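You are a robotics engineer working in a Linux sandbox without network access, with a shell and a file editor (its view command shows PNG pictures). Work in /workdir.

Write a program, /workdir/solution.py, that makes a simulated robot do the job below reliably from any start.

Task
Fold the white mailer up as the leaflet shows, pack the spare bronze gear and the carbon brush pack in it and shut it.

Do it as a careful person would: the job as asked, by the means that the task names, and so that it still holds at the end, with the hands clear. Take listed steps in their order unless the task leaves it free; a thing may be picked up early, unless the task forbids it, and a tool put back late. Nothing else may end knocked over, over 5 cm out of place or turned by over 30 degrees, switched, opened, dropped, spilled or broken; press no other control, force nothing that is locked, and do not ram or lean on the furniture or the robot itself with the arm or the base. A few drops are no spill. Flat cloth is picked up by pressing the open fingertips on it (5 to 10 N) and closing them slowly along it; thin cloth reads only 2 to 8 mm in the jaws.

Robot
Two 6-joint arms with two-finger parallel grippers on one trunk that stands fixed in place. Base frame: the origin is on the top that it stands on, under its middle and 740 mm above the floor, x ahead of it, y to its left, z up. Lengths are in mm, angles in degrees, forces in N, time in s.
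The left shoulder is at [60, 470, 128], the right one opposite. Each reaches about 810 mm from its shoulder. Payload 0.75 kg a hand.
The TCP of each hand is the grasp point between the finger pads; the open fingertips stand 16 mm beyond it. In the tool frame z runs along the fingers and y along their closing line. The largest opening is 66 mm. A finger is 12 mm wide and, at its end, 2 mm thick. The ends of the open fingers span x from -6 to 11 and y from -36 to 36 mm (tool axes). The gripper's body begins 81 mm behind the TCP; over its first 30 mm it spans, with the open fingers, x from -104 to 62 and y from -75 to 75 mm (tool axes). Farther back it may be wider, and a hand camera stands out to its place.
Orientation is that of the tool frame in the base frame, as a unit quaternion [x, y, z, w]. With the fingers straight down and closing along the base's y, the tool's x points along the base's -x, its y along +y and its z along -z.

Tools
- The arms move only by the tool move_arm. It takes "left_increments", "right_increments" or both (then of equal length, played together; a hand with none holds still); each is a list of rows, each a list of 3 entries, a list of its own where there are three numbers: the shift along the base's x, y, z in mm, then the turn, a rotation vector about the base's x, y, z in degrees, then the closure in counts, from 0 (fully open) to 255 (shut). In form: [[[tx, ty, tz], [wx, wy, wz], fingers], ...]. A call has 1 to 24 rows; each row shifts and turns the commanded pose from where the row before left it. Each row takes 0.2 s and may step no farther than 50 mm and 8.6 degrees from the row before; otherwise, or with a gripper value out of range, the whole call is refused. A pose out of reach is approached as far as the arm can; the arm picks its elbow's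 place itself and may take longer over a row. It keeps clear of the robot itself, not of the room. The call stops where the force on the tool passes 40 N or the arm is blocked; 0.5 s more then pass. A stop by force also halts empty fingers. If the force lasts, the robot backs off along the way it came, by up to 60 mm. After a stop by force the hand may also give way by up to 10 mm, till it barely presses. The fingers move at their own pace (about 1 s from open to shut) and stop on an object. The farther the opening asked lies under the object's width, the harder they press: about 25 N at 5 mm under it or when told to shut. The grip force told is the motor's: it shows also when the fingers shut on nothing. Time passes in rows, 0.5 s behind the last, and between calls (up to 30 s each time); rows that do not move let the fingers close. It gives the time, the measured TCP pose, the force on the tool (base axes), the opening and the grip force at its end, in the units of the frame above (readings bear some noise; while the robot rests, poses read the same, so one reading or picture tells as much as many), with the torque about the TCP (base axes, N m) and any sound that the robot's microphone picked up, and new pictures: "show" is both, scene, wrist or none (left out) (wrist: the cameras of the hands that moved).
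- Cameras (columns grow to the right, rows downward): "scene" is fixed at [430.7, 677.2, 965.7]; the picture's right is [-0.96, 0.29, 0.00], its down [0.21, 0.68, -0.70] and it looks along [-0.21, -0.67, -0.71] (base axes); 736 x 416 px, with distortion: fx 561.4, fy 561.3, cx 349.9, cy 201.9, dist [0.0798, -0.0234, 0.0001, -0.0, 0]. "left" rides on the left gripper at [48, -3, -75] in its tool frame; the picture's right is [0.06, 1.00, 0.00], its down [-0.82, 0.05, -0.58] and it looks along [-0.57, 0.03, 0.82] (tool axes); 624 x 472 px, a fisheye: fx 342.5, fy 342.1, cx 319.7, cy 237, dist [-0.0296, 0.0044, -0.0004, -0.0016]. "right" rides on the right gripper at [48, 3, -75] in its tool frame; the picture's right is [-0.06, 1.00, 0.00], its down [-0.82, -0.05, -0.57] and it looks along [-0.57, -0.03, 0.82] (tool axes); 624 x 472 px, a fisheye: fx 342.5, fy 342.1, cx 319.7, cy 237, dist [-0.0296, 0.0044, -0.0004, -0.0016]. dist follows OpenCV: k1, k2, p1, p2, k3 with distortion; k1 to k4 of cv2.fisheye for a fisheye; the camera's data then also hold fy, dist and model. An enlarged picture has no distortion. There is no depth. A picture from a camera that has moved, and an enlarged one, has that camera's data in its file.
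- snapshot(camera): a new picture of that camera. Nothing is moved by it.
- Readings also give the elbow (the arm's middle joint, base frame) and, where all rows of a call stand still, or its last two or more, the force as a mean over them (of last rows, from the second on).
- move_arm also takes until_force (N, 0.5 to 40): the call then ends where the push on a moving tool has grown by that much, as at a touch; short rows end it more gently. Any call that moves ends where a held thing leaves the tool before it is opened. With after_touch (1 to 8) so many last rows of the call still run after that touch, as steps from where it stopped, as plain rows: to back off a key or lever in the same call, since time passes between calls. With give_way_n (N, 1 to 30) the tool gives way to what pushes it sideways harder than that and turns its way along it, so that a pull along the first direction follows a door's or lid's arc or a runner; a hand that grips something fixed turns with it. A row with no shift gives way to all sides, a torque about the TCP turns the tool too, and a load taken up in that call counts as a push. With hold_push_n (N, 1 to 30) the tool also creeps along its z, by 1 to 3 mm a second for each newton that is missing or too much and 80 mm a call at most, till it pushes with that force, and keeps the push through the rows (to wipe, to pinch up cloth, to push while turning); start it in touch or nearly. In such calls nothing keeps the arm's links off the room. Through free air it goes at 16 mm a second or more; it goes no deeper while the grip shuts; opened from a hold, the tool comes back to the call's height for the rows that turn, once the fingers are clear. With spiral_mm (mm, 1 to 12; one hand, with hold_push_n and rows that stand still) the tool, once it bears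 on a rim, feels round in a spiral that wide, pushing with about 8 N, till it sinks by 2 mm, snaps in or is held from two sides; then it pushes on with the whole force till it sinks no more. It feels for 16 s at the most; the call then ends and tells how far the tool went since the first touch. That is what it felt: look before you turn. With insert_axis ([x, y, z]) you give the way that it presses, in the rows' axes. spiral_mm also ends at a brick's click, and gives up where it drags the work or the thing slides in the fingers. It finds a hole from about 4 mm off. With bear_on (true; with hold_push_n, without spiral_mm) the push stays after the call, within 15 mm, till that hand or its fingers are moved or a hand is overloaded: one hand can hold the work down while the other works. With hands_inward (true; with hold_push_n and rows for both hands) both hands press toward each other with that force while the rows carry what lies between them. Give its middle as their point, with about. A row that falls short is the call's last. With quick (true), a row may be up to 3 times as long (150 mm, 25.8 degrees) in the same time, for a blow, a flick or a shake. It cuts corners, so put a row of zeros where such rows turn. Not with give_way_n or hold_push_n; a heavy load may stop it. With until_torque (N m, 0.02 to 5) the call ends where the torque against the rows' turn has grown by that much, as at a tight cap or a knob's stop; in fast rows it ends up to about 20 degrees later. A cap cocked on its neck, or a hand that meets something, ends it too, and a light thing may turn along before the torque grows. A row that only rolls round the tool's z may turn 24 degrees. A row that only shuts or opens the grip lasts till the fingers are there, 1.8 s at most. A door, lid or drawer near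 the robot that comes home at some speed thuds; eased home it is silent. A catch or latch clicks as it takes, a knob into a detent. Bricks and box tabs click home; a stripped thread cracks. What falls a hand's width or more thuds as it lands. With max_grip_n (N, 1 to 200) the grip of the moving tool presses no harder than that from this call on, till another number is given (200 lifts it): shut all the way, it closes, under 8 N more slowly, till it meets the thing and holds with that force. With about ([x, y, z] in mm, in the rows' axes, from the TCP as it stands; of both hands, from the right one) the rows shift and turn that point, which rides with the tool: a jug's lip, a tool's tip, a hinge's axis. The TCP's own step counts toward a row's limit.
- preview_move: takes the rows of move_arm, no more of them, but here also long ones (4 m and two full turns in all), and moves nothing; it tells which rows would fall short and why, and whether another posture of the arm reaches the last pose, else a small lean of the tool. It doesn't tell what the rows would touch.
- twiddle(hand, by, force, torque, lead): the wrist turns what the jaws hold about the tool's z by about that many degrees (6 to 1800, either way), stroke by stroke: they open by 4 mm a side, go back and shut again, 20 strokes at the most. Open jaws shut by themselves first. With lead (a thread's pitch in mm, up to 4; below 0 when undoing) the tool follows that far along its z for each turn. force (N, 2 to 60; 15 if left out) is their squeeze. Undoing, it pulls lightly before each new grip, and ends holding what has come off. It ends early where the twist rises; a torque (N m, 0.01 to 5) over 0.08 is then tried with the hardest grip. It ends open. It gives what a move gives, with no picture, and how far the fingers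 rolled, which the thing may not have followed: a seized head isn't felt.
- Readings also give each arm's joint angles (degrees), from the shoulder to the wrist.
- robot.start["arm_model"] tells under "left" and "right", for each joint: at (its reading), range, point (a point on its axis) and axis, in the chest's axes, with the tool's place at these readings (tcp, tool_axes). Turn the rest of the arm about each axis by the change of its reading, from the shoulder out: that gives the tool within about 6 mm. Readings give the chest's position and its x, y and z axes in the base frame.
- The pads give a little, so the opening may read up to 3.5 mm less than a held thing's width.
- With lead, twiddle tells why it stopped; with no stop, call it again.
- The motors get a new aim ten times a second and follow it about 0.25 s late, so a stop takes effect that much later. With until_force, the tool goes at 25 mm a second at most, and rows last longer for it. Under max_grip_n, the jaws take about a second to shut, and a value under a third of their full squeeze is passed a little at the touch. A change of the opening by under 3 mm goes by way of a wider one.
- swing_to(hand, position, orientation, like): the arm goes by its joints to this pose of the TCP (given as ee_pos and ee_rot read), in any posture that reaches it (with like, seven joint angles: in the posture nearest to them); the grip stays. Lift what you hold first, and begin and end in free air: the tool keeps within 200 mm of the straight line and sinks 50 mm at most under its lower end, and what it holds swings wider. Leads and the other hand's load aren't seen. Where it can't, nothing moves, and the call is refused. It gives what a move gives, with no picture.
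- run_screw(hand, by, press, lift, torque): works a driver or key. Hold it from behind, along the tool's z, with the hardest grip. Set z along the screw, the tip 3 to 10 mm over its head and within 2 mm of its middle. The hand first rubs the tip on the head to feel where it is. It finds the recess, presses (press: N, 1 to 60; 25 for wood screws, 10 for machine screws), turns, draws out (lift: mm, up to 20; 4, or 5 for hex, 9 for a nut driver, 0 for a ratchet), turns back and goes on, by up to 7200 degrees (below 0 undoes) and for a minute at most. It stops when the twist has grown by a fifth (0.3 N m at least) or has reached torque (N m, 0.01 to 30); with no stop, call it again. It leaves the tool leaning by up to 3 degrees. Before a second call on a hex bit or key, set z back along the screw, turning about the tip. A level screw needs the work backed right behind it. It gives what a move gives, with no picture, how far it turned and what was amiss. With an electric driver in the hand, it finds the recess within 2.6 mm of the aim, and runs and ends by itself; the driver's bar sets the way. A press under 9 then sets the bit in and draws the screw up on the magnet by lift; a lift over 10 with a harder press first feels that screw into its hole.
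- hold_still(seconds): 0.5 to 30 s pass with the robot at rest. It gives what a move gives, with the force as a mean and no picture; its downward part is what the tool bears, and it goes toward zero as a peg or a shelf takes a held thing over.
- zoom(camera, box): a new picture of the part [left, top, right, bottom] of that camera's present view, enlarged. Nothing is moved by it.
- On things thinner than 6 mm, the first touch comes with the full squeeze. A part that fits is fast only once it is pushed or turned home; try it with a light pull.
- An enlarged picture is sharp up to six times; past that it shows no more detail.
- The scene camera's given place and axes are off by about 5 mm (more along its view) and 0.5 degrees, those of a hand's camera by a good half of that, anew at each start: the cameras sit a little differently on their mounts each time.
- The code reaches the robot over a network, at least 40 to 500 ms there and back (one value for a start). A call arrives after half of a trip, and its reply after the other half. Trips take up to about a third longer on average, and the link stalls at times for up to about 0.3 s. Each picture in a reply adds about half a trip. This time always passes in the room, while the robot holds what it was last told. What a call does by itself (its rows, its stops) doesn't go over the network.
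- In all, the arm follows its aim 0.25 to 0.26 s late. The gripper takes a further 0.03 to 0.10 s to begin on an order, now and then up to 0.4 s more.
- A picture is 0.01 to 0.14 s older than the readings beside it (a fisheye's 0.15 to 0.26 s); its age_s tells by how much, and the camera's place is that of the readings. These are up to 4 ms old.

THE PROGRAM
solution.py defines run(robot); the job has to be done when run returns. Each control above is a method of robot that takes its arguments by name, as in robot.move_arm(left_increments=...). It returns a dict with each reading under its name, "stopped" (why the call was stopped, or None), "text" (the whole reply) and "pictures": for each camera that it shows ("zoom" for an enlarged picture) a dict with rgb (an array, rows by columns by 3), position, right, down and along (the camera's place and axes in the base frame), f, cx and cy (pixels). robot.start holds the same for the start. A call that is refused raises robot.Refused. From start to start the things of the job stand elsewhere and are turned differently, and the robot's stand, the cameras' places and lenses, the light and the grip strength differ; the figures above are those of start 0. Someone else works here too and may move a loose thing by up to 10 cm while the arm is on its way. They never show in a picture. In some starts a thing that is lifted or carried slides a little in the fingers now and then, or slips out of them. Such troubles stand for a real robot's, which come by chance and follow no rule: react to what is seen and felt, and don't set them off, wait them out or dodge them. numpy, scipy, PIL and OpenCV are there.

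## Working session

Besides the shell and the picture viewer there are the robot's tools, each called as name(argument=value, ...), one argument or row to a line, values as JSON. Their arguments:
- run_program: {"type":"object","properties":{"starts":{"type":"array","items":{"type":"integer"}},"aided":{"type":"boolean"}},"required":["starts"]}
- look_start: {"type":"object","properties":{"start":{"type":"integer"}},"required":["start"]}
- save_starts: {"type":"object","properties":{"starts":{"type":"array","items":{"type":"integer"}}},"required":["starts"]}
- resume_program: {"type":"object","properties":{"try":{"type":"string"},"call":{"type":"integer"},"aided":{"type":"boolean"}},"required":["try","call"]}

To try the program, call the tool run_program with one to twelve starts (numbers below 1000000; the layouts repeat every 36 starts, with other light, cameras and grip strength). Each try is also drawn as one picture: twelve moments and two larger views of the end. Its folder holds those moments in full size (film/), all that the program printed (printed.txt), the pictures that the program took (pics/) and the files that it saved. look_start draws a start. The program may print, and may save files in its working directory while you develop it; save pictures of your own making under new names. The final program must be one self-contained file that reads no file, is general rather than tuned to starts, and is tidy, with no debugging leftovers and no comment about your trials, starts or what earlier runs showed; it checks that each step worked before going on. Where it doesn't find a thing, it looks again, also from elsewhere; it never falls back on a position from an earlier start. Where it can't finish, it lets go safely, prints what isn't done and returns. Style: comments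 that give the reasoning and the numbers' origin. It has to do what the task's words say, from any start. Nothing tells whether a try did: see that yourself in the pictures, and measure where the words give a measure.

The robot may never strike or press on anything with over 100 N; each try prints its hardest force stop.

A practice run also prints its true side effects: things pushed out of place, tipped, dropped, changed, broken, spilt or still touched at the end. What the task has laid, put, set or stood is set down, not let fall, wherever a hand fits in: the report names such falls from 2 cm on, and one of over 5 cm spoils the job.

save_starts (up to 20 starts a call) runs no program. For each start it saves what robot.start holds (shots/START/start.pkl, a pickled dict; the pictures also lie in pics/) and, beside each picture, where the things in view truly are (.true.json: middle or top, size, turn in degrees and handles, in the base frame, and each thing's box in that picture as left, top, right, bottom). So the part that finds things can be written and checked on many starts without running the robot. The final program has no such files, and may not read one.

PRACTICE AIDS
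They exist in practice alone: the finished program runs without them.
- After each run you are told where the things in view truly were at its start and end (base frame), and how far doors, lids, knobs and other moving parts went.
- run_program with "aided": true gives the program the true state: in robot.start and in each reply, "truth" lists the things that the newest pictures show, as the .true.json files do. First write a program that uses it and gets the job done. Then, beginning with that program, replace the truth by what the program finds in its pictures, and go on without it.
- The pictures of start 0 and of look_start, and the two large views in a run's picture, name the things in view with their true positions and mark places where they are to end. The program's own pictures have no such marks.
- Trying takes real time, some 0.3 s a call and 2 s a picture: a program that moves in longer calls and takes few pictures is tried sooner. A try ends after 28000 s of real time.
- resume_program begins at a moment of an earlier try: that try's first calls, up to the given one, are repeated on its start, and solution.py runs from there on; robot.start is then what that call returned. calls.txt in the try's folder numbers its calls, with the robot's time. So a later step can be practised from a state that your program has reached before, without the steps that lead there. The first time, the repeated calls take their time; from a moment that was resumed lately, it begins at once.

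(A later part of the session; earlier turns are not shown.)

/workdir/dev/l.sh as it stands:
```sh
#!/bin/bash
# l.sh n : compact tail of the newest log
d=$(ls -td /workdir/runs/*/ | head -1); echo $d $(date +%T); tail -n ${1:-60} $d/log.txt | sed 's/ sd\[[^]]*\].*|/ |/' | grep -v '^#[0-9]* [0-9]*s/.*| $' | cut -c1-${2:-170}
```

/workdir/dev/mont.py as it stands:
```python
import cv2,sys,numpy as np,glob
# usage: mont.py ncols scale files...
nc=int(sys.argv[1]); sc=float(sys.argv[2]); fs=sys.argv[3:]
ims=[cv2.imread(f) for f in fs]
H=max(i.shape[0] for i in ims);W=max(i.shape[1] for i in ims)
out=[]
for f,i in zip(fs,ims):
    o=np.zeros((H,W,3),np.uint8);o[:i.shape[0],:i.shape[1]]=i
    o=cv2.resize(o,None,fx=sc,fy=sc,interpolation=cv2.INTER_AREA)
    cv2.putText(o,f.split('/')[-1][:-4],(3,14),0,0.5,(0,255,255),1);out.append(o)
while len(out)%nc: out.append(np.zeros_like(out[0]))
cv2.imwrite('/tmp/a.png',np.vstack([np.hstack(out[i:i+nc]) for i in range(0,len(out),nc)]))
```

resume_program(
  try="067_start32",
  call=265,
  aided=true,
)

```text
start 32: the program ran to its end; ended at 553 s after 39 calls; force stops 2, the hardest at 58 N; side effects: none; picture: runs/070_start32/film.png
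truly, at the start (base frame, mm): white mailer middle [247.0, 25.0, 2.0], turned 93.0 degrees; spare bronze gear middle [277.0, -340.0, 8.0], turned -72.0 degrees; white mailer inside top [243.0, 25.0, 3.0], turned 93.0 degrees; carbon brush pack middle [60.0, -215.0, 9.0], turned 138.0 degrees; white mailer front wall middle [325.0, 29.0, 2.0], turned to 0.0 degrees (shut 90.0, open 0.0); white mailer left front ear middle [329.0, -72.0, 2.0], turned to -0.0 degrees (shut 90.0, open 0.0); white mailer left outer wall middle [253.0, -87.0, 2.0], turned to -0.0 degrees (shut 90.0, open 0.0); white mailer left wall top middle [254.0, -119.0, 2.0], turned to -0.0 degrees (shut 90.0, open 0.0); white mailer back wall middle [169.0, 22.0, 2.0], turned to -0.0 degrees (shut 90.0, open 0.0); white mailer left back ear middle [176.0, -79.0, 2.0], turned to 0.0 degrees (shut 90.0, open 0.0); white mailer left inner wall middle [256.0, -151.0, 2.0], turned to -0.0 degrees (shut 90.0, open 0.0); white mailer right front ear middle [319.0, 130.0, 2.0], turned to -0.0 degrees (shut 90.0, open 0.0); white mailer right outer wall middle [242.0, 138.0, 2.0], turned to -0.0 degrees (shut 90.0, open 0.0); white mailer right back ear middle [166.0, 123.0, 2.0], turned to 0.0 degrees (shut 90.0, open 0.0); white mailer right wall top middle [240.0, 170.0, 2.0], turned to -0.0 degrees (shut 90.0, open 0.0); white mailer lid middle [93.0, 18.0, 2.0], turned to -0.0 degrees (shut 90.0, open 0.0)
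truly, at the end (base frame, mm): white mailer middle [233.0, 9.0, 1.0], turned 94.0 degrees; spare bronze gear middle [238.0, 30.0, 11.0], turned -70.0 degrees; white mailer inside top [229.0, 9.0, 3.0], turned 94.0 degrees; carbon brush pack middle [42.0, -160.0, 9.0], turned 140.0 degrees; white mailer right lid wing middle [215.0, 76.0, 98.0], turned to 101.1 degrees (shut 90.0, open 0.0); white mailer right wall top middle [228.0, 90.0, 59.0], turned to 89.5 degrees (shut 90.0, open 0.0); white mailer left lid wing middle [224.0, -58.0, 98.0], turned to 103.3 degrees (shut 90.0, open 0.0); white mailer right outer wall middle [228.0, 93.0, 31.0], turned to 89.5 degrees (shut 90.0, open 0.0); white mailer right front ear middle [258.0, 91.0, 31.0], turned to 89.4 degrees (shut 90.0, open 0.0); white mailer right inner wall middle [228.0, 86.0, 31.0], turned to 89.8 degrees (shut 90.0, open 0.0); white mailer right back ear middle [201.0, 88.0, 29.0], turned to 89.4 degrees (shut 90.0, open 0.0); white mailer left wall top middle [238.0, -71.0, 59.0], turned to 94.5 degrees (shut 90.0, open 0.0); white mailer left outer wall middle [239.0, -74.0, 31.0], turned to 89.5 degrees (shut 90.0, open 0.0); white mailer left inner wall middle [238.0, -67.0, 31.0], turned to 84.8 degrees (shut 90.0, open 0.0); white mailer left front ear middle [268.0, -69.0, 31.0], turned to 89.4 degrees (shut 90.0, open 0.0); white mailer tuck flap middle [239.0, 10.0, 155.0], turned to 59.4 degrees (shut 90.0, open 0.0)
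truly, parts that move: white mailer front wall turns from 90 (shut) to 0 (open) degrees: 0 at the start, 0 to 85.5 on the way, 85.4 at the end; white mailer left front ear turns from 90 (shut) to 0 (open) degrees: -0 at the start, -0 to 89.4 on the way, 89.4 at the end; white mailer left outer wall turns from 90 (shut) to 0 (open) degrees: -0 at the start, -0 to 89.5 on the way, 89.5 at the end; white mailer left wall top turns from 90 (shut) to 0 (open) degrees: -0 at the start, -0 to 95.1 on the way, 94.5 at the end; white mailer back wall turns from 90 (shut) to 0 (open) degrees: -0 at the start, -0 to 91.3 on the way, 91.1 at the end; white mailer left back ear turns from 90 (shut) to 0 (open) degrees: 0 at the start, 0 to 89.4 on the way, 89.4 at the end; white mailer left inner wall turns from 90 (shut) to 0 (open) degrees: -0 at the start, -0 to 84.8 on the way, 84.8 at the end; white mailer right front ear turns from 90 (shut) to 0 (open) degrees: -0 at the start, -0 to 90.8 on the way, 89.4 at the end
```

```bash
cd /workdir && dev/l.sh 90; d=$(ls -td runs/*/ | head -1); python3 dev/mont.py 3 0.7 $(ls $d/pics/*zoom.png | tail -5)
```

```text
/workdir/runs/070_start32/ 17:30:19
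#266 464s/7 L[109.5  55.5 143.3] e[ 1.7 -0.4 -1.8] F[7 3 0] w39.7 | M(217,6,1) y89 t0 fe-=89 o-=90 t-=95 be-=89 i-=84 o+=90 be+=89 t+=82 lid=-3 w-=7
#267 466s/9 L[ 46.   54.3 112.3] e[ 0.  -1.5  0.1] F[7 3 3] w39.7 | back=88 i+=97
#268 467s/12 L[ 45.2  54.6 113.1] e[-0.8 -1.2  0.9] F[8 2 2] w1.9 | M(214,7,1) y90 t0 lid=1
#269 468s/15 L[ 45.   55.2 113. ] e[-1.  -0.7  0.8] F[-4  0 11] w1.9 | M(214,7,2) y90 t0
#270 473s/26 R[-95.8  61.4 176.7] e[ 0.2 -0.7 -1.2] F[ 1 -1  6] w40.0 | M(214,7,1) y90 t0 front=86 fe+=89
#272 476s/33 R[-55.5  59.7 178.2] e[ 0.5 -2.4  0.3] F[-8  3  4] w1.9 | M(214,7,2) y90 t0 flap=-4
#273 481s/47 R[-57.   36.  135.8] e[-1.  -5.7  0.8] F[ 5 -5  6] w3.5 | M(211,5,2) y88 t1 back=86 lid=4 w-=-19 flap=121
#274 485s/58 R[-102.2   38.6  163.9] e[-1.2  1.3 -0.5] F[ 8 -4 -7] w29.8 | M(212,5,1) y88 t0 back=85 w-=-4 flap=64
== checkpoint f call 275
#276 490s/69 R[-114.6   81.9  112.9] e[-1.3  0.7  1.9] F[-7  2  0] w25.0 | w-=0
#277 494s/82 R[-43.3  51.2 111. ] e[ 0.  -0.8 -2.2] F[-5  0  2] w10.9 | M(215,8,1) y91 t0 w-=166
#278 495s/84 R[-42.7  52.7 110.9] e[ 0.5  0.7 -2.3] F[-4  3  6] w6.1 | w-=172
== checkpoint v call 279
#281 504s/107 L[ 43.4  49.2 114.2] e[ 0.2 -2.8  1. ] F[ 0 -1  5] w12.8 | M(215,7,1) y90 t0 w+=164
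#282 510s/121 L[ 43.2  51.9 113.8] e[-0.1 -0.1  0.6] F[1 1 3] w6.7 | w+=172
#284 513s/128 L[135.5  31.7 113.8] e[-0.5  0.9  1.6] F[-8 -6 -5] w60.2 R[-135.   30.  112.] e[ 1.  -0.9 -0.3] F[ 8 -4 -4] w60.2 | w+=101 w-=104
True
#287 match left 117/198 BAD (218.4,7.5) y90.6 | 
#288 match right 103/147 ok (218.4,8.8) y89.5 | 
#289 see zoom | 
== checkpoint w call 289
#290 524s/147 L[88.8 10.9 80.5] e[-0.2 -1.1  0. ] F[1 2 4] w55.0 R[ -5.1  72.9 181.4] e[-0.1 -1.4  1.4] F[1 0 5] w60.2 | lid=-2
#291 527s/152 L[81.5 12.4 60.9] e[ 2.5  0.4 -5.6] F[ 2  3 28] w55.0 | M(215,6,1) y90 t0 o+=90 t+=90 i+=90
== checkpoint p call 291
#292 531s/165 R[ -0.4  10.1 109.9] e[ 4.6 14.8 -1.9] F[1 2 7] w60.2 | back=91 lid=10
#293 533s/172 R[  0.3   9.  102.9] e[ 5.3 24.9  5. ] F[-20  11   5] w40.6 | M(223,7,1) y93 t0 fe+=90 be+=91 lid=16 flap=80
#294 see zoom | 
== checkpoint q call 294
#295 536s/178 R[ 1.7 -2.4 91.9] e[ 6.7 21.5 14. ] F[-18  12  13] w40.6 | lid=32 flap=78
#296 see zoom | 
   ! stopped in row 14 (right hand): the force on the tool passed its limit at 58 N (the readings are from after the stop); the commanded pose is now the measured one
#297 539s/190 R[  1.1 -12.  105.7] e[0. 0. 0.] F[-15   5  -3] | M(226,7,1) y95 t0 lid=21 flap=58
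#298 see zoom | 
   ! stopped in row 7 (right hand): the force on the tool passed its limit at 47 N (the readings are from after the stop); the commanded pose is now the measured one
#299 541s/197 R[  3.9 -17.6 107.8] e[0. 0. 0.] F[-2  0  0] | M(233,10,1) y94 t0 lid=20
#300 544s/204 R[-148.2  -20.5  139.3] e[ 1.8 -0.5  9.3] F[ 8 -6  0] | be+=90 lid=17 flap=59
#301 545s/206 L[84.1  2.8 89.2] e[-2.3 -0.4  5.3] F[ 0  0 -9] w55.0 | M(233,9,1) y94 t0 fe+=89 o+=90
#304 see zoom | 
== checkpoint z call 304
```

View /tmp/a.png

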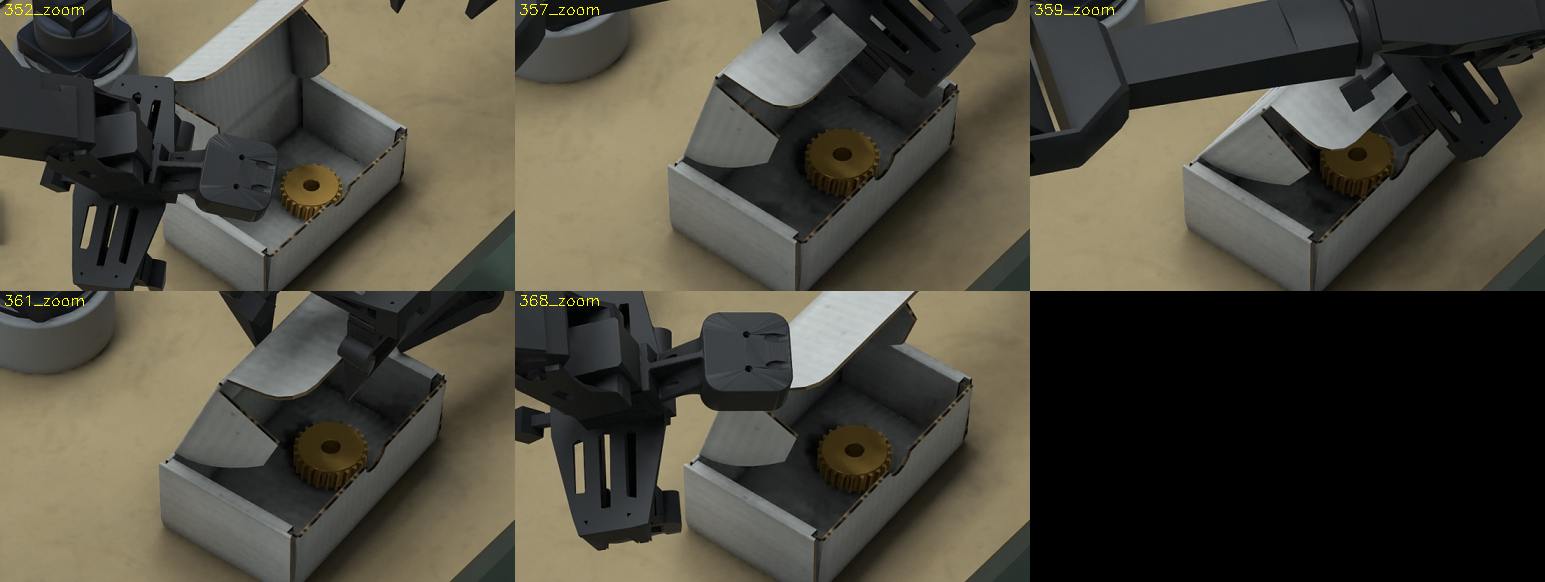

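```bash
cd /workdir; wc -l src/*.py dev/*.py | tail -60; cat src/80_lid.py; cat dev/e29.py
```

```text
    87 src/10_geometry.py
    88 src/20_mailer.py
   140 src/30_arm.py
   268 src/40_tracker.py
   153 src/50_rig.py
   158 src/60_moves.py
    28 src/65_items.py
   182 src/70_walls.py
    98 src/75_hems.py
   122 src/80_lid.py
    32 dev/base0.py
    68 dev/base1.py
     8 dev/build.py
    17 dev/cam.py
    48 dev/clear.py
    17 dev/common.py
    80 dev/debug.py
    17 dev/e1.py
    37 dev/e10.py
    24 dev/e11.py
    36 dev/e12.py
    10 dev/e13.py
    24 dev/e14.py
    21 dev/e15.py
    12 dev/e16.py
    15 dev/e17.py
    26 dev/e18.py
    21 dev/e19.py
    19 dev/e2.py
    61 dev/e20.py
     6 dev/e21.py
    19 dev/e22.py
     8 dev/e23.py
    20 dev/e24.py
     8 dev/e25.py
     9 dev/e26.py
     6 dev/e27.py
    14 dev/e28.py
     6 dev/e29.py
    14 dev/e3.py
     4 dev/e30.py
     9 dev/e4.py
    22 dev/e5.py
    19 dev/e6.py
    17 dev/e7.py
    32 dev/e8.py
    27 dev/e9.py
    36 dev/errfit.py
    72 dev/fake.py
    67 dev/fitcam.py
    29 dev/kin.py
    41 dev/model.py
    12 dev/mont.py
    17 dev/off.py
    16 dev/ortho.py
    38 dev/search.py
  2485 total


# ---------------------------------------------------------------- the lid
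def at_lid(hand, angles, opening=0.0, out=0.0, push=0.0):
    """A hand astride the standing lid, from the side; it can hold the box down through it."""
    R = leaning(hand, 62, 0, 180)
    return Aim(on_panel('lid', (SIDE[hand] * 46, 160, CARD / 2), **angles) - out * R[:, 2], R, closure(opening), -push * EZ)


def fold_wing(rig, hand, angles):
    """Sweep a wing round with the front finger until it lies against the lid, with the other finger behind that.

    Pinched flat like this, it springs back to about square, and then finds its way into the box by itself.
    """
    s, wing, R = SIDE[hand], 'wing' + SIGN[hand], leaning(hand, 62, 0, 180)
    behind = on_panel('lid', (60 * s, 160, -1), **angles)[1]

    def at(angle, off=1.0, out=40.0, slack=4.0):
        point = on_panel(wing, (s * (71.6 + out), 160, -off), **{**angles, wing: angle})
        return by_finger(point, R, max(behind + slack - point[1], 25 if angle < 90 else 0), -EY)

    start = at(angles[wing], 16)
    rig.move(**{hand: [Aim(start.tip + (45 * s, -25, 10), R, start.grip), Aim(start.tip + 30 * s * EX, R), start]})
    rig.move(step=10, touch=HANDS, **{hand: [at(a, out=44) for a in range(15, 91, 15)] + [at(a) for a in (105, 120)]
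                                      + [at(135, 1, 36), at(150, 1, 33, 2), at(165, 1, 30, 0)]})
    return rig.grip(hand, SHUT) > 4.3       # two layers of card read about 6 mm, one about 2


def at_flap(angles, flap, opening=0.0, out=0.0):
    """The right hand, level, at the side edge of the tuck flap."""
    R, t = panel_poses({**angles, 'flap': flap})['flap']
    return Aim(R @ (-56 - out, 226, CARD / 2) + t, np.column_stack([R[:, 1], np.cross(EX, R[:, 1]), EX]), closure(opening))


def fold_flap(rig, angles):
    """Turn the tuck flap well past square. It keeps about half of that, and its spring later holds the lid shut."""
    first = at_flap(angles, 0, 40, 40)
    rig.move(right=[Aim(first.tip + (-40, -20, 10), leaning('right', 55, -15, 130), first.grip), first])
    rig.move(step=15, right=at_flap(angles, 0, 40))
    held = rig.grip('right', SHUT) > 1
    rig.move(step=12, touch=HANDS, right=[at_flap(angles, a) for a in range(20, 141, 20)])
    rig.move(step=20, touch=HANDS, right=[at_flap(angles, a) for a in (110, 85, 68)] + [at_flap(angles, 68, 25), at_flap(angles, 68, 30, 45)])
    rig.move(right=Aim((-165, 15, 150), leaning('right', 70, 0, 180)))
    rig.tracker.expect(7, flap=68)
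    return held


def fold_wings(rig):
    """One hand backs the lid while the other folds its wing; the lid would tilt before a wing bends."""
    angles = rig.tracker.angles()
    rig.move(left=[Aim((150, 10, 140), leaning('left', 55, -15, 130), closure(40)), at_lid('left', angles, 40, 95), at_lid('left', angles, 40, 70)])
    rig.move(step=15, left=at_lid('left', angles, 40))
    rig.grip('left', SHUT)
    rig.move(step=5, left=at_lid('left', angles, push=9))
    good = fold_flap(rig, angles)
    checkpoint(rig, 'f')  # DEV
    good &= fold_wing(rig, 'right', angles)
    rig.move(step=15, touch=HANDS, left=[at_lid('left', angles), at_lid('left', angles, 25), at_lid('left', angles, 30, 95)],
             right=Aim(rig.local('right')[0], leaning('right', 62, 0, 180), SHUT, -9 * EZ))
    checkpoint(rig, 'v')  # DEV
    good &= fold_wing(rig, 'left', angles)
    rig.ease('right')
    paths = {}
    for hand in HANDS:
        rear = at_lid(hand, angles).tip + 5 * EY
        paths[hand] = [by_finger(rear + SIDE[hand] * out * EX, leaning(hand, 62, 0, 180), opening, EY)
                       for out, opening in ((0, 12), (5, 32), (20, 50), (45, 60), (90, 60))]
    rig.move(step=15, touch=HANDS, **paths)
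    rig.move(**{hand: [Aim((145 * s, 0, 115), leaning(hand, 50, -15, 120)), Aim((150 * s, -20, 115), leaning(hand, 25, 0, 60), OPEN)]
                for hand, s in SIDE.items()})
    rig.tracker.expect(7, **{'wing+': 95, 'wing-': 95})
    rig.tracker.expect(4, lid=angles['lid'])
    rig.tracker.may_have_slid(3, 2)
    return good


def astride_lid(angles, rise, flap, above=0.0, off=0.0, push=0.0, lean=None):
    """The right hand's fingertips on the lid, which rises by this angle, and on its flap."""
    angles = {**angles, 'lid': 180 - angles['back'] - rise, 'flap': flap}
    a, b = on_panel('lid', (-5, 175, -above), **angles), on_panel('flap', (-5, 231, -off), **angles)
    R = leaning('right', np.degrees(np.arctan2(a[2] - b[2], a[1] - b[1])), -90, 0)
    return Aim((a + b) / 2, R, closure(np.linalg.norm(a - b)), push * unit(on_panel('back', (-5, 107, 0), **angles) - b))


def on_flap(angles, rise, flap, off=0.0, push=0.0):
    """The right hand's front fingertip on the flap; it sticks there, and so steers both lid and flap."""
    angles = {**angles, 'lid': 180 - angles['back'] - rise, 'flap': flap}
    point = on_panel('flap', (-5, 231, -off), **angles)
    aim = by_finger(point, leaning('right', 5, -90, 0), 60, -EY)
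    aim.force = push * unit(on_panel('back', (-5, 107, 0), **angles) - point)
    return aim


def shut_lid(rig):
    angles = rig.tracker.angles()
    rise, flap = 180 - angles['back'] - angles['lid'], angles['flap']
    # The creases would tip the light box over, so two fingertips hold it down, just outside the wing's way.
    R, top = leaning('left', 70, 0, 0), np.array([79, 12, 66.5])
    rig.move(left=Aim(top + (10, 0, 14), R, closure(55)),
             right=[Aim((-130, 0, 215), leaning('right', 15, -45, 0)), on_flap(angles, rise, flap, 35), on_flap(angles, rise, flap, 10)])
    rig.move(step=5, left=[Aim(top + 2 * EZ, R), Aim(top, R, force=-15 * EZ)])
    checkpoint(rig, 'p')  # DEV
    rig.move(step=8, touch=HANDS, right=[on_flap(angles, rise, flap)] + [on_flap(angles, r, f, 0, 1) for r, f in
                                                                      zip(np.linspace(rise, 48, 5), np.linspace(flap + 4, 92, 5))])
    rig.move(step=5, touch=HANDS, right=[astride_lid(angles, 44, 100, push=1), astride_lid(angles, 40, 112, push=1.5)])
    see(rig, 'zoom', w=110)  # DEV
    checkpoint(rig, 'q')  # DEV
    rig.move(step=4, touch=HANDS, right=[astride_lid(angles, r, 112, push=1.5) for r in (34, 29, 24)])
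    see(rig, 'zoom', w=110)  # DEV
    R, last = rig.local('right')[1], astride_lid(angles, 24, 112)

    def rear(rise, opening, lean, above=0.0, push=0.0):
        point = on_panel('lid', (-5, 175, -above), **{**angles, 'lid': 180 - angles['back'] - rise})
        aim = by_finger(point, leaning('right', lean, -90, 0), opening, EY)
        aim.force = -push * EZ
        return aim

    rig.move(step=6, touch=HANDS, right=[rear(22, 55, 25, 0, 1), rear(18, 66, 8, 0, 2), rear(10, 66, 0, 0, 2), rear(0, 66, -5, 0, 3), rear(-3, 66, -5, 0, 4)])
    see(rig, 'zoom', w=110)  # DEV
    rig.move(step=8, right=[rear(0, 66, -5, 3), rear(0, 66, -5, 25), rear(0, 66, -5, 70)])
    rig.move(right=Aim((-150, -20, 130), leaning('right', 25, 0, 45)))
    withdraw(rig, 'left')
@guarded
def run(robot):
    rig = restore(robot, '/workdir/runs/067_start32/ck_k.pkl'); tr = rig.tracker
    log(fold_wings(rig)); rig.look('left', 'right'); see(rig, 'zoom', w=130, at=(0, 30, 70)); checkpoint(rig, 'w')
    if 0 < A('left lid wing') < 75 or 0 < A('right lid wing') < 75: return
    shut_lid(rig); rig.call('hold_still', seconds=5); see(rig, 'zoom', w=110); checkpoint(rig, 'z')
```

```bash
cd /workdir; cat src/20_mailer.py src/50_rig.py src/60_moves.py
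```

```text
# ---------------------------------------------------------------- the mailer
# Mailer frame: origin under the floor's middle, u along the long side, v toward the lid, z up.
# The outline was measured on rectified pictures of the flat blank (mm).
CARD = 3.0


def make_panels():
    """name -> (parent, point on the crease, crease axis, outline, indices of the outline's sides that are no cut)."""
    def flip(points, su, sv=1):
        return [(su * u, sv * v) for u, v in points]

    notch = [(10.6, -106.2), (9, -100.7), (4.5, -96.5)]
    corner = [(66.8, 200.7), (66.8, 230.5), (65.2, 238), (60.6, 244.8), (53.5, 249.4), (46, 251)]
    ear = [(80, 52), (120.3, 52), (124.3, 56), (124.3, 88), (99.6, 102.8), (80, 104)]
    wing = [(72, 109), (80, 110), (88, 113.5), (95, 118), (103.8, 126.3), (112, 136.5), (120, 149), (120, 176),
            (72, 193.6)]
    panels = {
        'floor': (None, (0, 0), (1, 0), [(83.3, 49), (-83.3, 49), (-83.3, -49), (83.3, -49)], (0, 1, 2, 3)),
        'front': ('floor', (0, -49), (-1, 0), [(80, -49), (-80, -49), (-80, -106.2)] + flip(notch, -1)
                  + [(0, -95.5)] + notch[::-1] + [(80, -106.2)], (0, 1, 10)),
        'back': ('floor', (0, 49), (1, 0), [(79.7, 49), (79.7, 107), (-79.7, 107), (-79.7, 49)], (0, 1, 2, 3)),
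        'lid': ('back', (0, 107), (1, 0), [(72, 107), (72, 200.7), (-72, 200.7), (-72, 107)], (0, 1, 2, 3)),
        'flap': ('lid', (0, 200.7), (1, 0), corner + flip(corner, -1)[::-1], (11,)),
    }
    for s, k in ((1, '+'), (-1, '-')):
        axis = (0, -s)
        panels.update({
            'front ear' + k: ('front', (80 * s, 0), axis, flip(ear, s, -1), (5,)),
            'back ear' + k: ('back', (80 * s, 0), axis, flip(ear, s), (5,)),
            'outer' + k: ('floor', (83.3 * s, 0), axis,
                          flip([(83.3, 50), (83.3, -50), (141.3, -50), (141.3, 50)], s), (0, 2)),
            'top' + k: ('outer' + k, (141.3 * s, 0), axis,
                        flip([(141.3, 45.7), (141.3, -45.7), (148.1, -45.4), (148.1, 45.4)], s), (0, 2)),
            'inner' + k: ('top' + k, (148.1 * s, 0), axis,
                          flip([(148.1, 45.4), (148.1, -45.4), (202.7, -42.7), (202.7, -11), (202.7, 11),
                                (202.7, 42.7)], s), (0, 3)),
            'wing' + k: ('lid', (71.6 * s, 0), axis, flip(wing, s), (8,)),
        })
    return {name: (parent, np.array([*at, CARD / 2]), np.array([*axis, 0.0]), np.array(outline, float), joined)
            for name, (parent, at, axis, outline, joined) in panels.items()}


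PANELS = make_panels()
HINGES = list(PANELS)[1:]
SLOTS = [np.array([(73.9 * s, 10.9), (78.4 * s, 10.9), (78.4 * s, -10.9), (73.9 * s, -10.9)]) for s in (1, -1)]


def panel_poses(angles):
    """name -> (R, t) that carries a point of the flat blank to its place at these crease angles (degrees)."""
    poses = {'floor': (np.eye(3), np.zeros(3))}
    for name in HINGES:
        parent, at, axis = PANELS[name][:3]
        Rp, tp = poses[parent]
        R = spin(axis, angles.get(name, 0.0))
        poses[name] = (Rp @ R, Rp @ (at - R @ at) + tp)
    return poses


def outline_samples(outline, skip=(), hole=False, gap=4.0):
    """Rows (u, v, outward normal) every few mm along an outline."""
    after = np.roll(outline, -1, 0)
    sense = np.sign(np.sum(outline[:, 0] * after[:, 1] - outline[:, 1] * after[:, 0])) * (-1 if hole else 1)
    rows = []
    for i, (a, b) in enumerate(zip(outline, after)):
        length = np.linalg.norm(b - a)
        if i not in skip and length >= gap:
            n = int(length / gap)
            rows += [[*(a + (b - a) * (k + .5) / n), sense * (b - a)[1] / length, -sense * (b - a)[0] / length]
                     for k in range(n)]
    return np.array(rows).reshape(-1, 4)


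CUT_EDGES = {name: outline_samples(panel[3], panel[4]) for name, panel in PANELS.items()}
CUT_EDGES['floor'] = np.vstack([outline_samples(slot, hole=True) for slot in SLOTS])


def crease_samples(name):
    """Points along a panel's own crease, and the way from there into the panel."""
    _, at, axis, outline, _ = PANELS[name]
    into = np.cross(EZ, axis)
    near = np.abs((outline - at[:2]) @ into[:2]) < 1
    along = (outline[near] - at[:2]) @ axis[:2]
    return at + np.arange(along.min() + 4, along.max() - 3, 4)[:, None] * axis, into


CREASE_LINES = {name: crease_samples(name) for name in HINGES}


# ---------------------------------------------------------------- moving
OPEN, SHUT = 0, 255


class Trouble(Exception):
    """A step can't be done or didn't work."""


class Aim:
    """A point of a hand's path: fingertips' middle, tool axes, closure (None: as before), push (N)."""

    def __init__(self, tip, R, grip=None, force=(0, 0, 0)):
        self.tip, self.R, self.grip, self.force = np.array(tip, float), R, grip, np.array(force, float)

    def moved(self, M, origin):
        return Aim(origin + M @ self.tip, M @ self.R, self.grip, M @ self.force)

    def toward(self, other, t):
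        return Aim(self.tip + t * (other.tip - self.tip), exp_rot(t * log_rot(other.R @ self.R.T)) @ self.R,
                   other.grip, self.force + t * (other.force - self.force))


class Rig:
    """Moves the hands along paths given in the mailer's frame, and takes pictures into the tracker."""
    carrying = settled = False
    clicks = 0

    def __init__(self, robot):
        self.robot, self.reply = robot, robot.start
        self.arms = {hand: Arm(robot.start, hand) for hand in HANDS}
        self.tracker = Tracker(self.arms)
        self.goal = {hand: Aim(*arm.pose(), OPEN) for hand, arm in self.arms.items()}     # base frame

    def call(self, tool, **arguments):
        self.reply = getattr(self.robot, tool)(**arguments)
        self.settled = tool not in ('move_arm', 'swing_to')
        self.clicks += sum('click' in line for line in self.reply['text'].split('\n') if line.startswith('heard'))
        if 'left_ee_pos' in self.reply:
            for arm in self.arms.values():
                arm.read(self.reply)
        debug_call(self, tool)  # DEV
        return self.reply

    def local(self, hand):
        """Where a hand truly is, in the mailer's frame."""
        (M, origin), (tip, R) = self.tracker.frame(), self.arms[hand].pose()
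        return M.T @ (tip - origin), M.T @ R

    def move(self, step=30.0, touch=(), frame=None, options=None, **paths):
        """left, right: an Aim or a list of them, passed together. step is the longest shift of a row.

        touch names the hands that may end up pressing on something without having been told to push.
        """
        M, origin = frame or self.tracker.frame()
        paths = {hand: path if isinstance(path, list) else [path] for hand, path in paths.items()}
        plan, at = {hand: [] for hand in paths}, {hand: self.goal[hand] for hand in paths}
        count = max(map(len, paths.values()))
        for i in range(count):
            ends, rows = {}, 1.0
            for hand, path in paths.items():
                end = ends[hand] = path[min(i, len(path) - 1)].moved(M, origin)
                end.grip = at[hand].grip if end.grip is None else end.grip
                rows = max(rows, np.linalg.norm(end.tip - at[hand].tip) / step,
                           np.linalg.norm(end.force - at[hand].force) / 4,
                           np.degrees(np.linalg.norm(log_rot(end.R @ at[hand].R.T))) / min(7.0, 0.7 * step))
            rows = int(np.ceil(rows - 1e-6))
            shares = list(np.arange(1, rows + 1) / rows)
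            if i == count - 1 and step > 12 and rows > 1:
                shares[-1:] = [1 - 0.3 / rows, 1.0]                 # ease out, or the joints overshoot
            for hand in paths:
                plan[hand] += [at[hand].toward(ends[hand], t) for t in shares]
            at = ends
        for hand, steps in plan.items():
            arm = self.arms[hand]
            q = arm.aim
            for i, aim in enumerate(steps):
                q = arm.solve(aim.tip, aim.R, q)
                if q is None:
                    raise Trouble(f'the {hand} hand cannot reach {np.round(aim.tip)}')
                steps[i] = (q + arm.give(q, aim.force), aim.grip)
        return self.play(plan, at, touch, options)

    def swing(self, hand, aim, wrist):
        """Change to the posture with the wrist bent down (+1) or up (-1); rows can't get past the straight wrist."""
        arm, aim = self.arms[hand], aim.moved(*self.tracker.frame())
        q = arm.posture(aim.tip, aim.R, wrist)
        if q is None:
            raise Trouble(f'the {hand} hand cannot reach {np.round(aim.tip)}')
        p, R = arm.forward(q)[:2]
        self.call('swing_to', hand=hand, position=p.tolist(), orientation=Rotation.from_matrix(R).as_quat().tolist(),
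                  like=np.degrees(np.insert(q, 2, 0)).tolist())
        arm.restart(hanging=True)
        self.goal[hand] = Aim(*arm.pose(), arm.grip)
        debug_move(self, [hand])  # DEV

    def play(self, plan, ends, touch=(), options=None):
        """Send joint paths as rows. False if the robot stopped on the way."""
        first, stops, count = 0, 0, len(next(iter(plan.values())))
        while first < count:
            rows = {hand + '_increments': [self.arms[hand].row(*s) for s in steps[first:first + 24]]
                    for hand, steps in plan.items()}
            reply = self.call('move_arm', **rows, **(options or {}))
            why = reply['stopped'] or ''
            if 'held thing' in why and not self.carrying:
                # Card that gives way between the jaws looks like a lost load to the robot: go on from that row.
                first += int(re.search(r'stopped in row (\d+)', reply['text']).group(1))
                for hand in plan:
                    self.arms[hand].restart(hanging=True)
                stops += 1
                first = min(first, count - 1) if stops < 4 else first
            elif why or any('out of reach' in key for key in reply):
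                for hand, arm in self.arms.items():     # a stop sets the commands to where the hands are
                    if hand in plan or 'force' in why:
                        arm.restart(hanging='force' not in why)
                        self.goal[hand] = Aim(*arm.pose(), arm.grip)
                debug_move(self, plan)  # DEV
                return False
            else:
                first += 24
        for hand in plan:
            self.goal[hand] = ends[hand]
            if hand not in touch and not ends[hand].force.any():
                self.arms[hand].trim(0.6)
        debug_move(self, plan)  # DEV
        return True

    def grip(self, hand, closure, newton=200, rows=1):
        """Move the jaws alone; returns the opening."""
        self.arms[hand].grip = self.goal[hand].grip = closure
        self.call('move_arm', max_grip_n=newton, **{hand + '_increments': [[[0] * 3, [0] * 3, closure]] * rows})
        debug_move(self, [hand])  # DEV
        return self.arms[hand].width

    def ease(self, hand):
        """Stop pressing without moving: the command goes to where the joints stand."""
        arm = self.arms[hand]
        arm.aim, arm.side = arm.q.copy(), np.zeros(6)
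        self.goal[hand] = Aim(*arm.pose(), arm.grip)
        self.call('move_arm', **{hand + '_increments': [arm.row(arm.q, arm.grip)]})
        debug_move(self, [hand])  # DEV

    def picture(self, source):
        if not self.settled:
            self.call('hold_still', seconds=0.7)        # right after a move, pictures lag behind the readings
        cam = Camera(self.call('snapshot', camera=source)['pictures'][source])
        if source != 'scene':
            cam.q = self.arms[source].q.copy()
        return cam

    def look(self, *sources, share=0.6):
        return [self.tracker.update(self.picture(source), source, share) for source in sources]


# ---------------------------------------------------------------- ways to handle card
def flat(point, z=0.0):
    return np.array([point[0], point[1], z], float)


SIDE = {'left': 1, 'right': -1}             # the end of the mailer (sign of u) that each hand works at
SIGN = {'left': '+', 'right': '-'}
OTHER = {'left': 'right', 'right': 'left'}
BASE = np.eye(3), np.zeros(3)


def compass(degrees):
    return np.array([cosd(degrees), sind(degrees), 0.0])


def pointing(back, camera):
    """Tool axes with the wrist in the direction back from the fingertips, and the hand's camera on that side."""
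    return tool_axes(-unit(back), np.cross(-unit(back), camera))


def leaning(hand, lean, toward, camera):
    """Tool axes by compass directions: 0 is outward at the hand's own end of the mailer, 90 is toward the lid."""
    mirror = np.array([SIDE[hand], 1, 1])
    return pointing(mirror * (sind(lean) * compass(toward) + cosd(lean) * EZ), mirror * compass(camera))


def closure(opening):
    return 255 * (1 - opening / 66)


def on_panel(name, point, **angles):
    """Where a point of the flat blank lies at these crease angles."""
    R, t = panel_poses(angles)[name]
    return R @ np.asarray(point, float) + t


def finger_offset(R, opening=66.0):
    """From the fingertips' middle to the lowest point of the lower fingertip's pad."""
    return -opening / 2 * np.sign(R[2, 1]) * R[:, 1] - 5.5 * np.clip(R[2, 0] / .15, -1, 1) * R[:, 0]


def lower_finger(point, R, force=(0, 0, 0)):
    """The aim that puts the lower of the open fingertips at a point."""
    return Aim(np.asarray(point, float) - finger_offset(R), R, OPEN, force)


def pressing(point, R, newton, grip=SHUT):
    """The aims that bring the fingertips down on card that lies on the table: over it, near it, pressing."""
    low = CARD + 5 * abs(R[2, 0])           # a tilted fingertip meets the card with its corner
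    return [Aim(flat(point, low + up), R, grip, -force * EZ) for up, force in ((15, 0), (2, 0), (0, newton))]


def hold_down(rig, hand, point, R, newton=10.0, grip=SHUT):
    over, *down = pressing(point, R, newton, grip)
    rig.move(**{hand: over})
    rig.move(step=5, **{hand: down})


def lift(rig, height, *hands):
    """Take the load off these hands, then raise their fingertips straight up to this height."""
    goals = {hand: rig.goal[hand] for hand in hands}
    rig.move(frame=BASE, **{hand: [Aim(g.tip + EZ, g.R), Aim(flat(g.tip, max(height, g.tip[2] + 2)), g.R)]
                            for hand, g in goals.items()})


def bending(angle):
    """The springy part of a first bend (degrees); the rest of it stays in the crease."""
    return min(angle, 6.3 + 0.45 * angle)


class Flap:
    """A flap that lies on the table, and the fingertip's places about its crease."""

    def __init__(self, name, edge, inward, radius, stiffness, behind=()):
        self.name, self.edge, self.inward, self.behind = name, flat(edge), flat(inward), behind
        self.radius, self.stiffness = radius, stiffness         # mm from the crease; N mm per degree
        self.crease = self.edge + radius * self.inward

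    def gap(self, rig, hand):
        """Look how high the edge stands. The creases behind the flap's own may have taken some of the bend."""
        for _ in range(2):
            rig.tracker.expect(12, **{self.name: 16})
            for name in self.behind:
                rig.tracker.expect(5, **{name: 6})
            rig.tracker.may_have_slid(1.5, .5)
            if rig.look(hand)[0]:
                return on_panel(self.name, self.edge, **rig.tracker.angles())[2]
        return 0.0

    def point(self, angle, past):
        """A point at this angle about the crease, so many mm past the flap's edge."""
        return self.crease + (self.radius - past) * (sind(angle) * EZ - cosd(angle) * self.inward)

    def path(self, R, *places):
        return [lower_finger(self.point(angle, past), R) for angle, past in places]

    def sweep(self, R, *places, strut=0.0):
        """The same with the push that the crease asks for, and one of strut newtons toward the crease."""
        return [lower_finger(self.point(a, past), R, self.stiffness * bending(a) / (self.radius - past)
                             * (cosd(a) * EZ + sind(a) * self.inward)
                             + strut * (cosd(a) * self.inward - sind(a) * EZ)) for a, past in places]


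def lag(rig, hand):
    """How far a hand stays behind its goal, in the mailer's frame."""
    return rig.tracker.frame()[0].T @ (rig.goal[hand].tip - rig.arms[hand].pose()[0])


def catch_edge(rig, hand, flap, R, out):
    """Bring the outer of the open fingers to bear on a flat flap's cut edge, and lift that edge a little.

    The fingertip is set on the table and strained toward the edge. As the load comes off, it slides up to the edge.
    """
    rig.move(**{hand: lower_finger(flap.point(0, -out) + 8 * EZ, R)})
    arm, inward = rig.arms[hand], rig.tracker.frame()[0] @ flap.inward
    strain = 2.2 * (arm.pose(arm.q + arm.give(arm.q, inward))[0] - arm.pose()[0]) @ inward     # mm for 2.2 N
    log('   strain', strain)  # DEV
    flap.crease[2] = 0
    rig.move(step=4, touch=[hand], **{hand: [lower_finger(flap.point(0, -out) + z * EZ, R) for z in (3, 1, -1.5)]})
    flap.crease[2] = np.clip((rig.local(hand)[0] + finger_offset(R))[2], -1, 2.5)
    rig.move(step=8, touch=[hand], **{hand: [lower_finger(flap.point(0, past) - EZ, R) for past in (-out, 0, 4)]})
    rig.move(step=8, touch=[hand], **{hand: [lower_finger(flap.point(0, max(4, strain)) + z * EZ, R)
                                             for z in (-.6, -.3, 0, .5, 1.5, 4, 7)]})
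    return lag(rig, hand) @ flap.inward > 0.5 * max(4, strain)


def get_under(rig, hand, flap, steep, shallow):
    """Get the outer of the open fingers under a flat flap; it ends there, with the flap at about 30 degrees.

    The fingertip, set on the table, bears on the cut edge, and friction takes the edge up with it. The crease
    keeps some of that bend, so the next pass finds a gap, and the edge lies on the finger's pad.
    """
    beside = lower_finger(flap.point(0, -8) + 14 * EZ, steep)
    rig.move(**{hand: beside})
    rig.tracker.may_have_slid(1.5, .5)
    rig.look(hand)
    for out in (3, 4, 2, 5, 3, 4):
        if catch_edge(rig, hand, flap, steep, out):
            arc = flap.sweep(steep, (7, 0), strut=4) + flap.sweep(steep, *[(a, 0) for a in range(12, 62, 7)], strut=7)
            end = 85 if flap.behind else 61         # shared among three creases, a small bend springs back entirely
            arc += flap.sweep(steep, *[(a, 0) for a in range(69, end + 1, 8)], strut=4)
            rig.move(step=8, touch=[hand], **{hand: arc})
            rig.move(step=16, **{hand: flap.path(steep, *[(a, -14) for a in range(end - 15, 15, -25)]) + [beside]})
        else:
            rig.move(**{hand: beside})
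        if flap.gap(rig, hand) > 8:
            break
    else:
        raise Trouble('a flap could not be lifted off the table')
    rig.move(step=14, **{hand: flap.path(shallow, (5, -9))})
    rig.move(step=7, touch=[hand], **{hand: flap.path(shallow, (4, 0), (5, 7)) + flap.sweep(shallow, (14, 8), (24, 8), (32, 8))})


def by_finger(point, R, opening, toward):
    """The aim that puts one fingertip at a point: the one that lies toward that direction."""
    return Aim(point - opening / 2 * R[:, 1] * np.sign(R[:, 1] @ toward), R, closure(opening))
```

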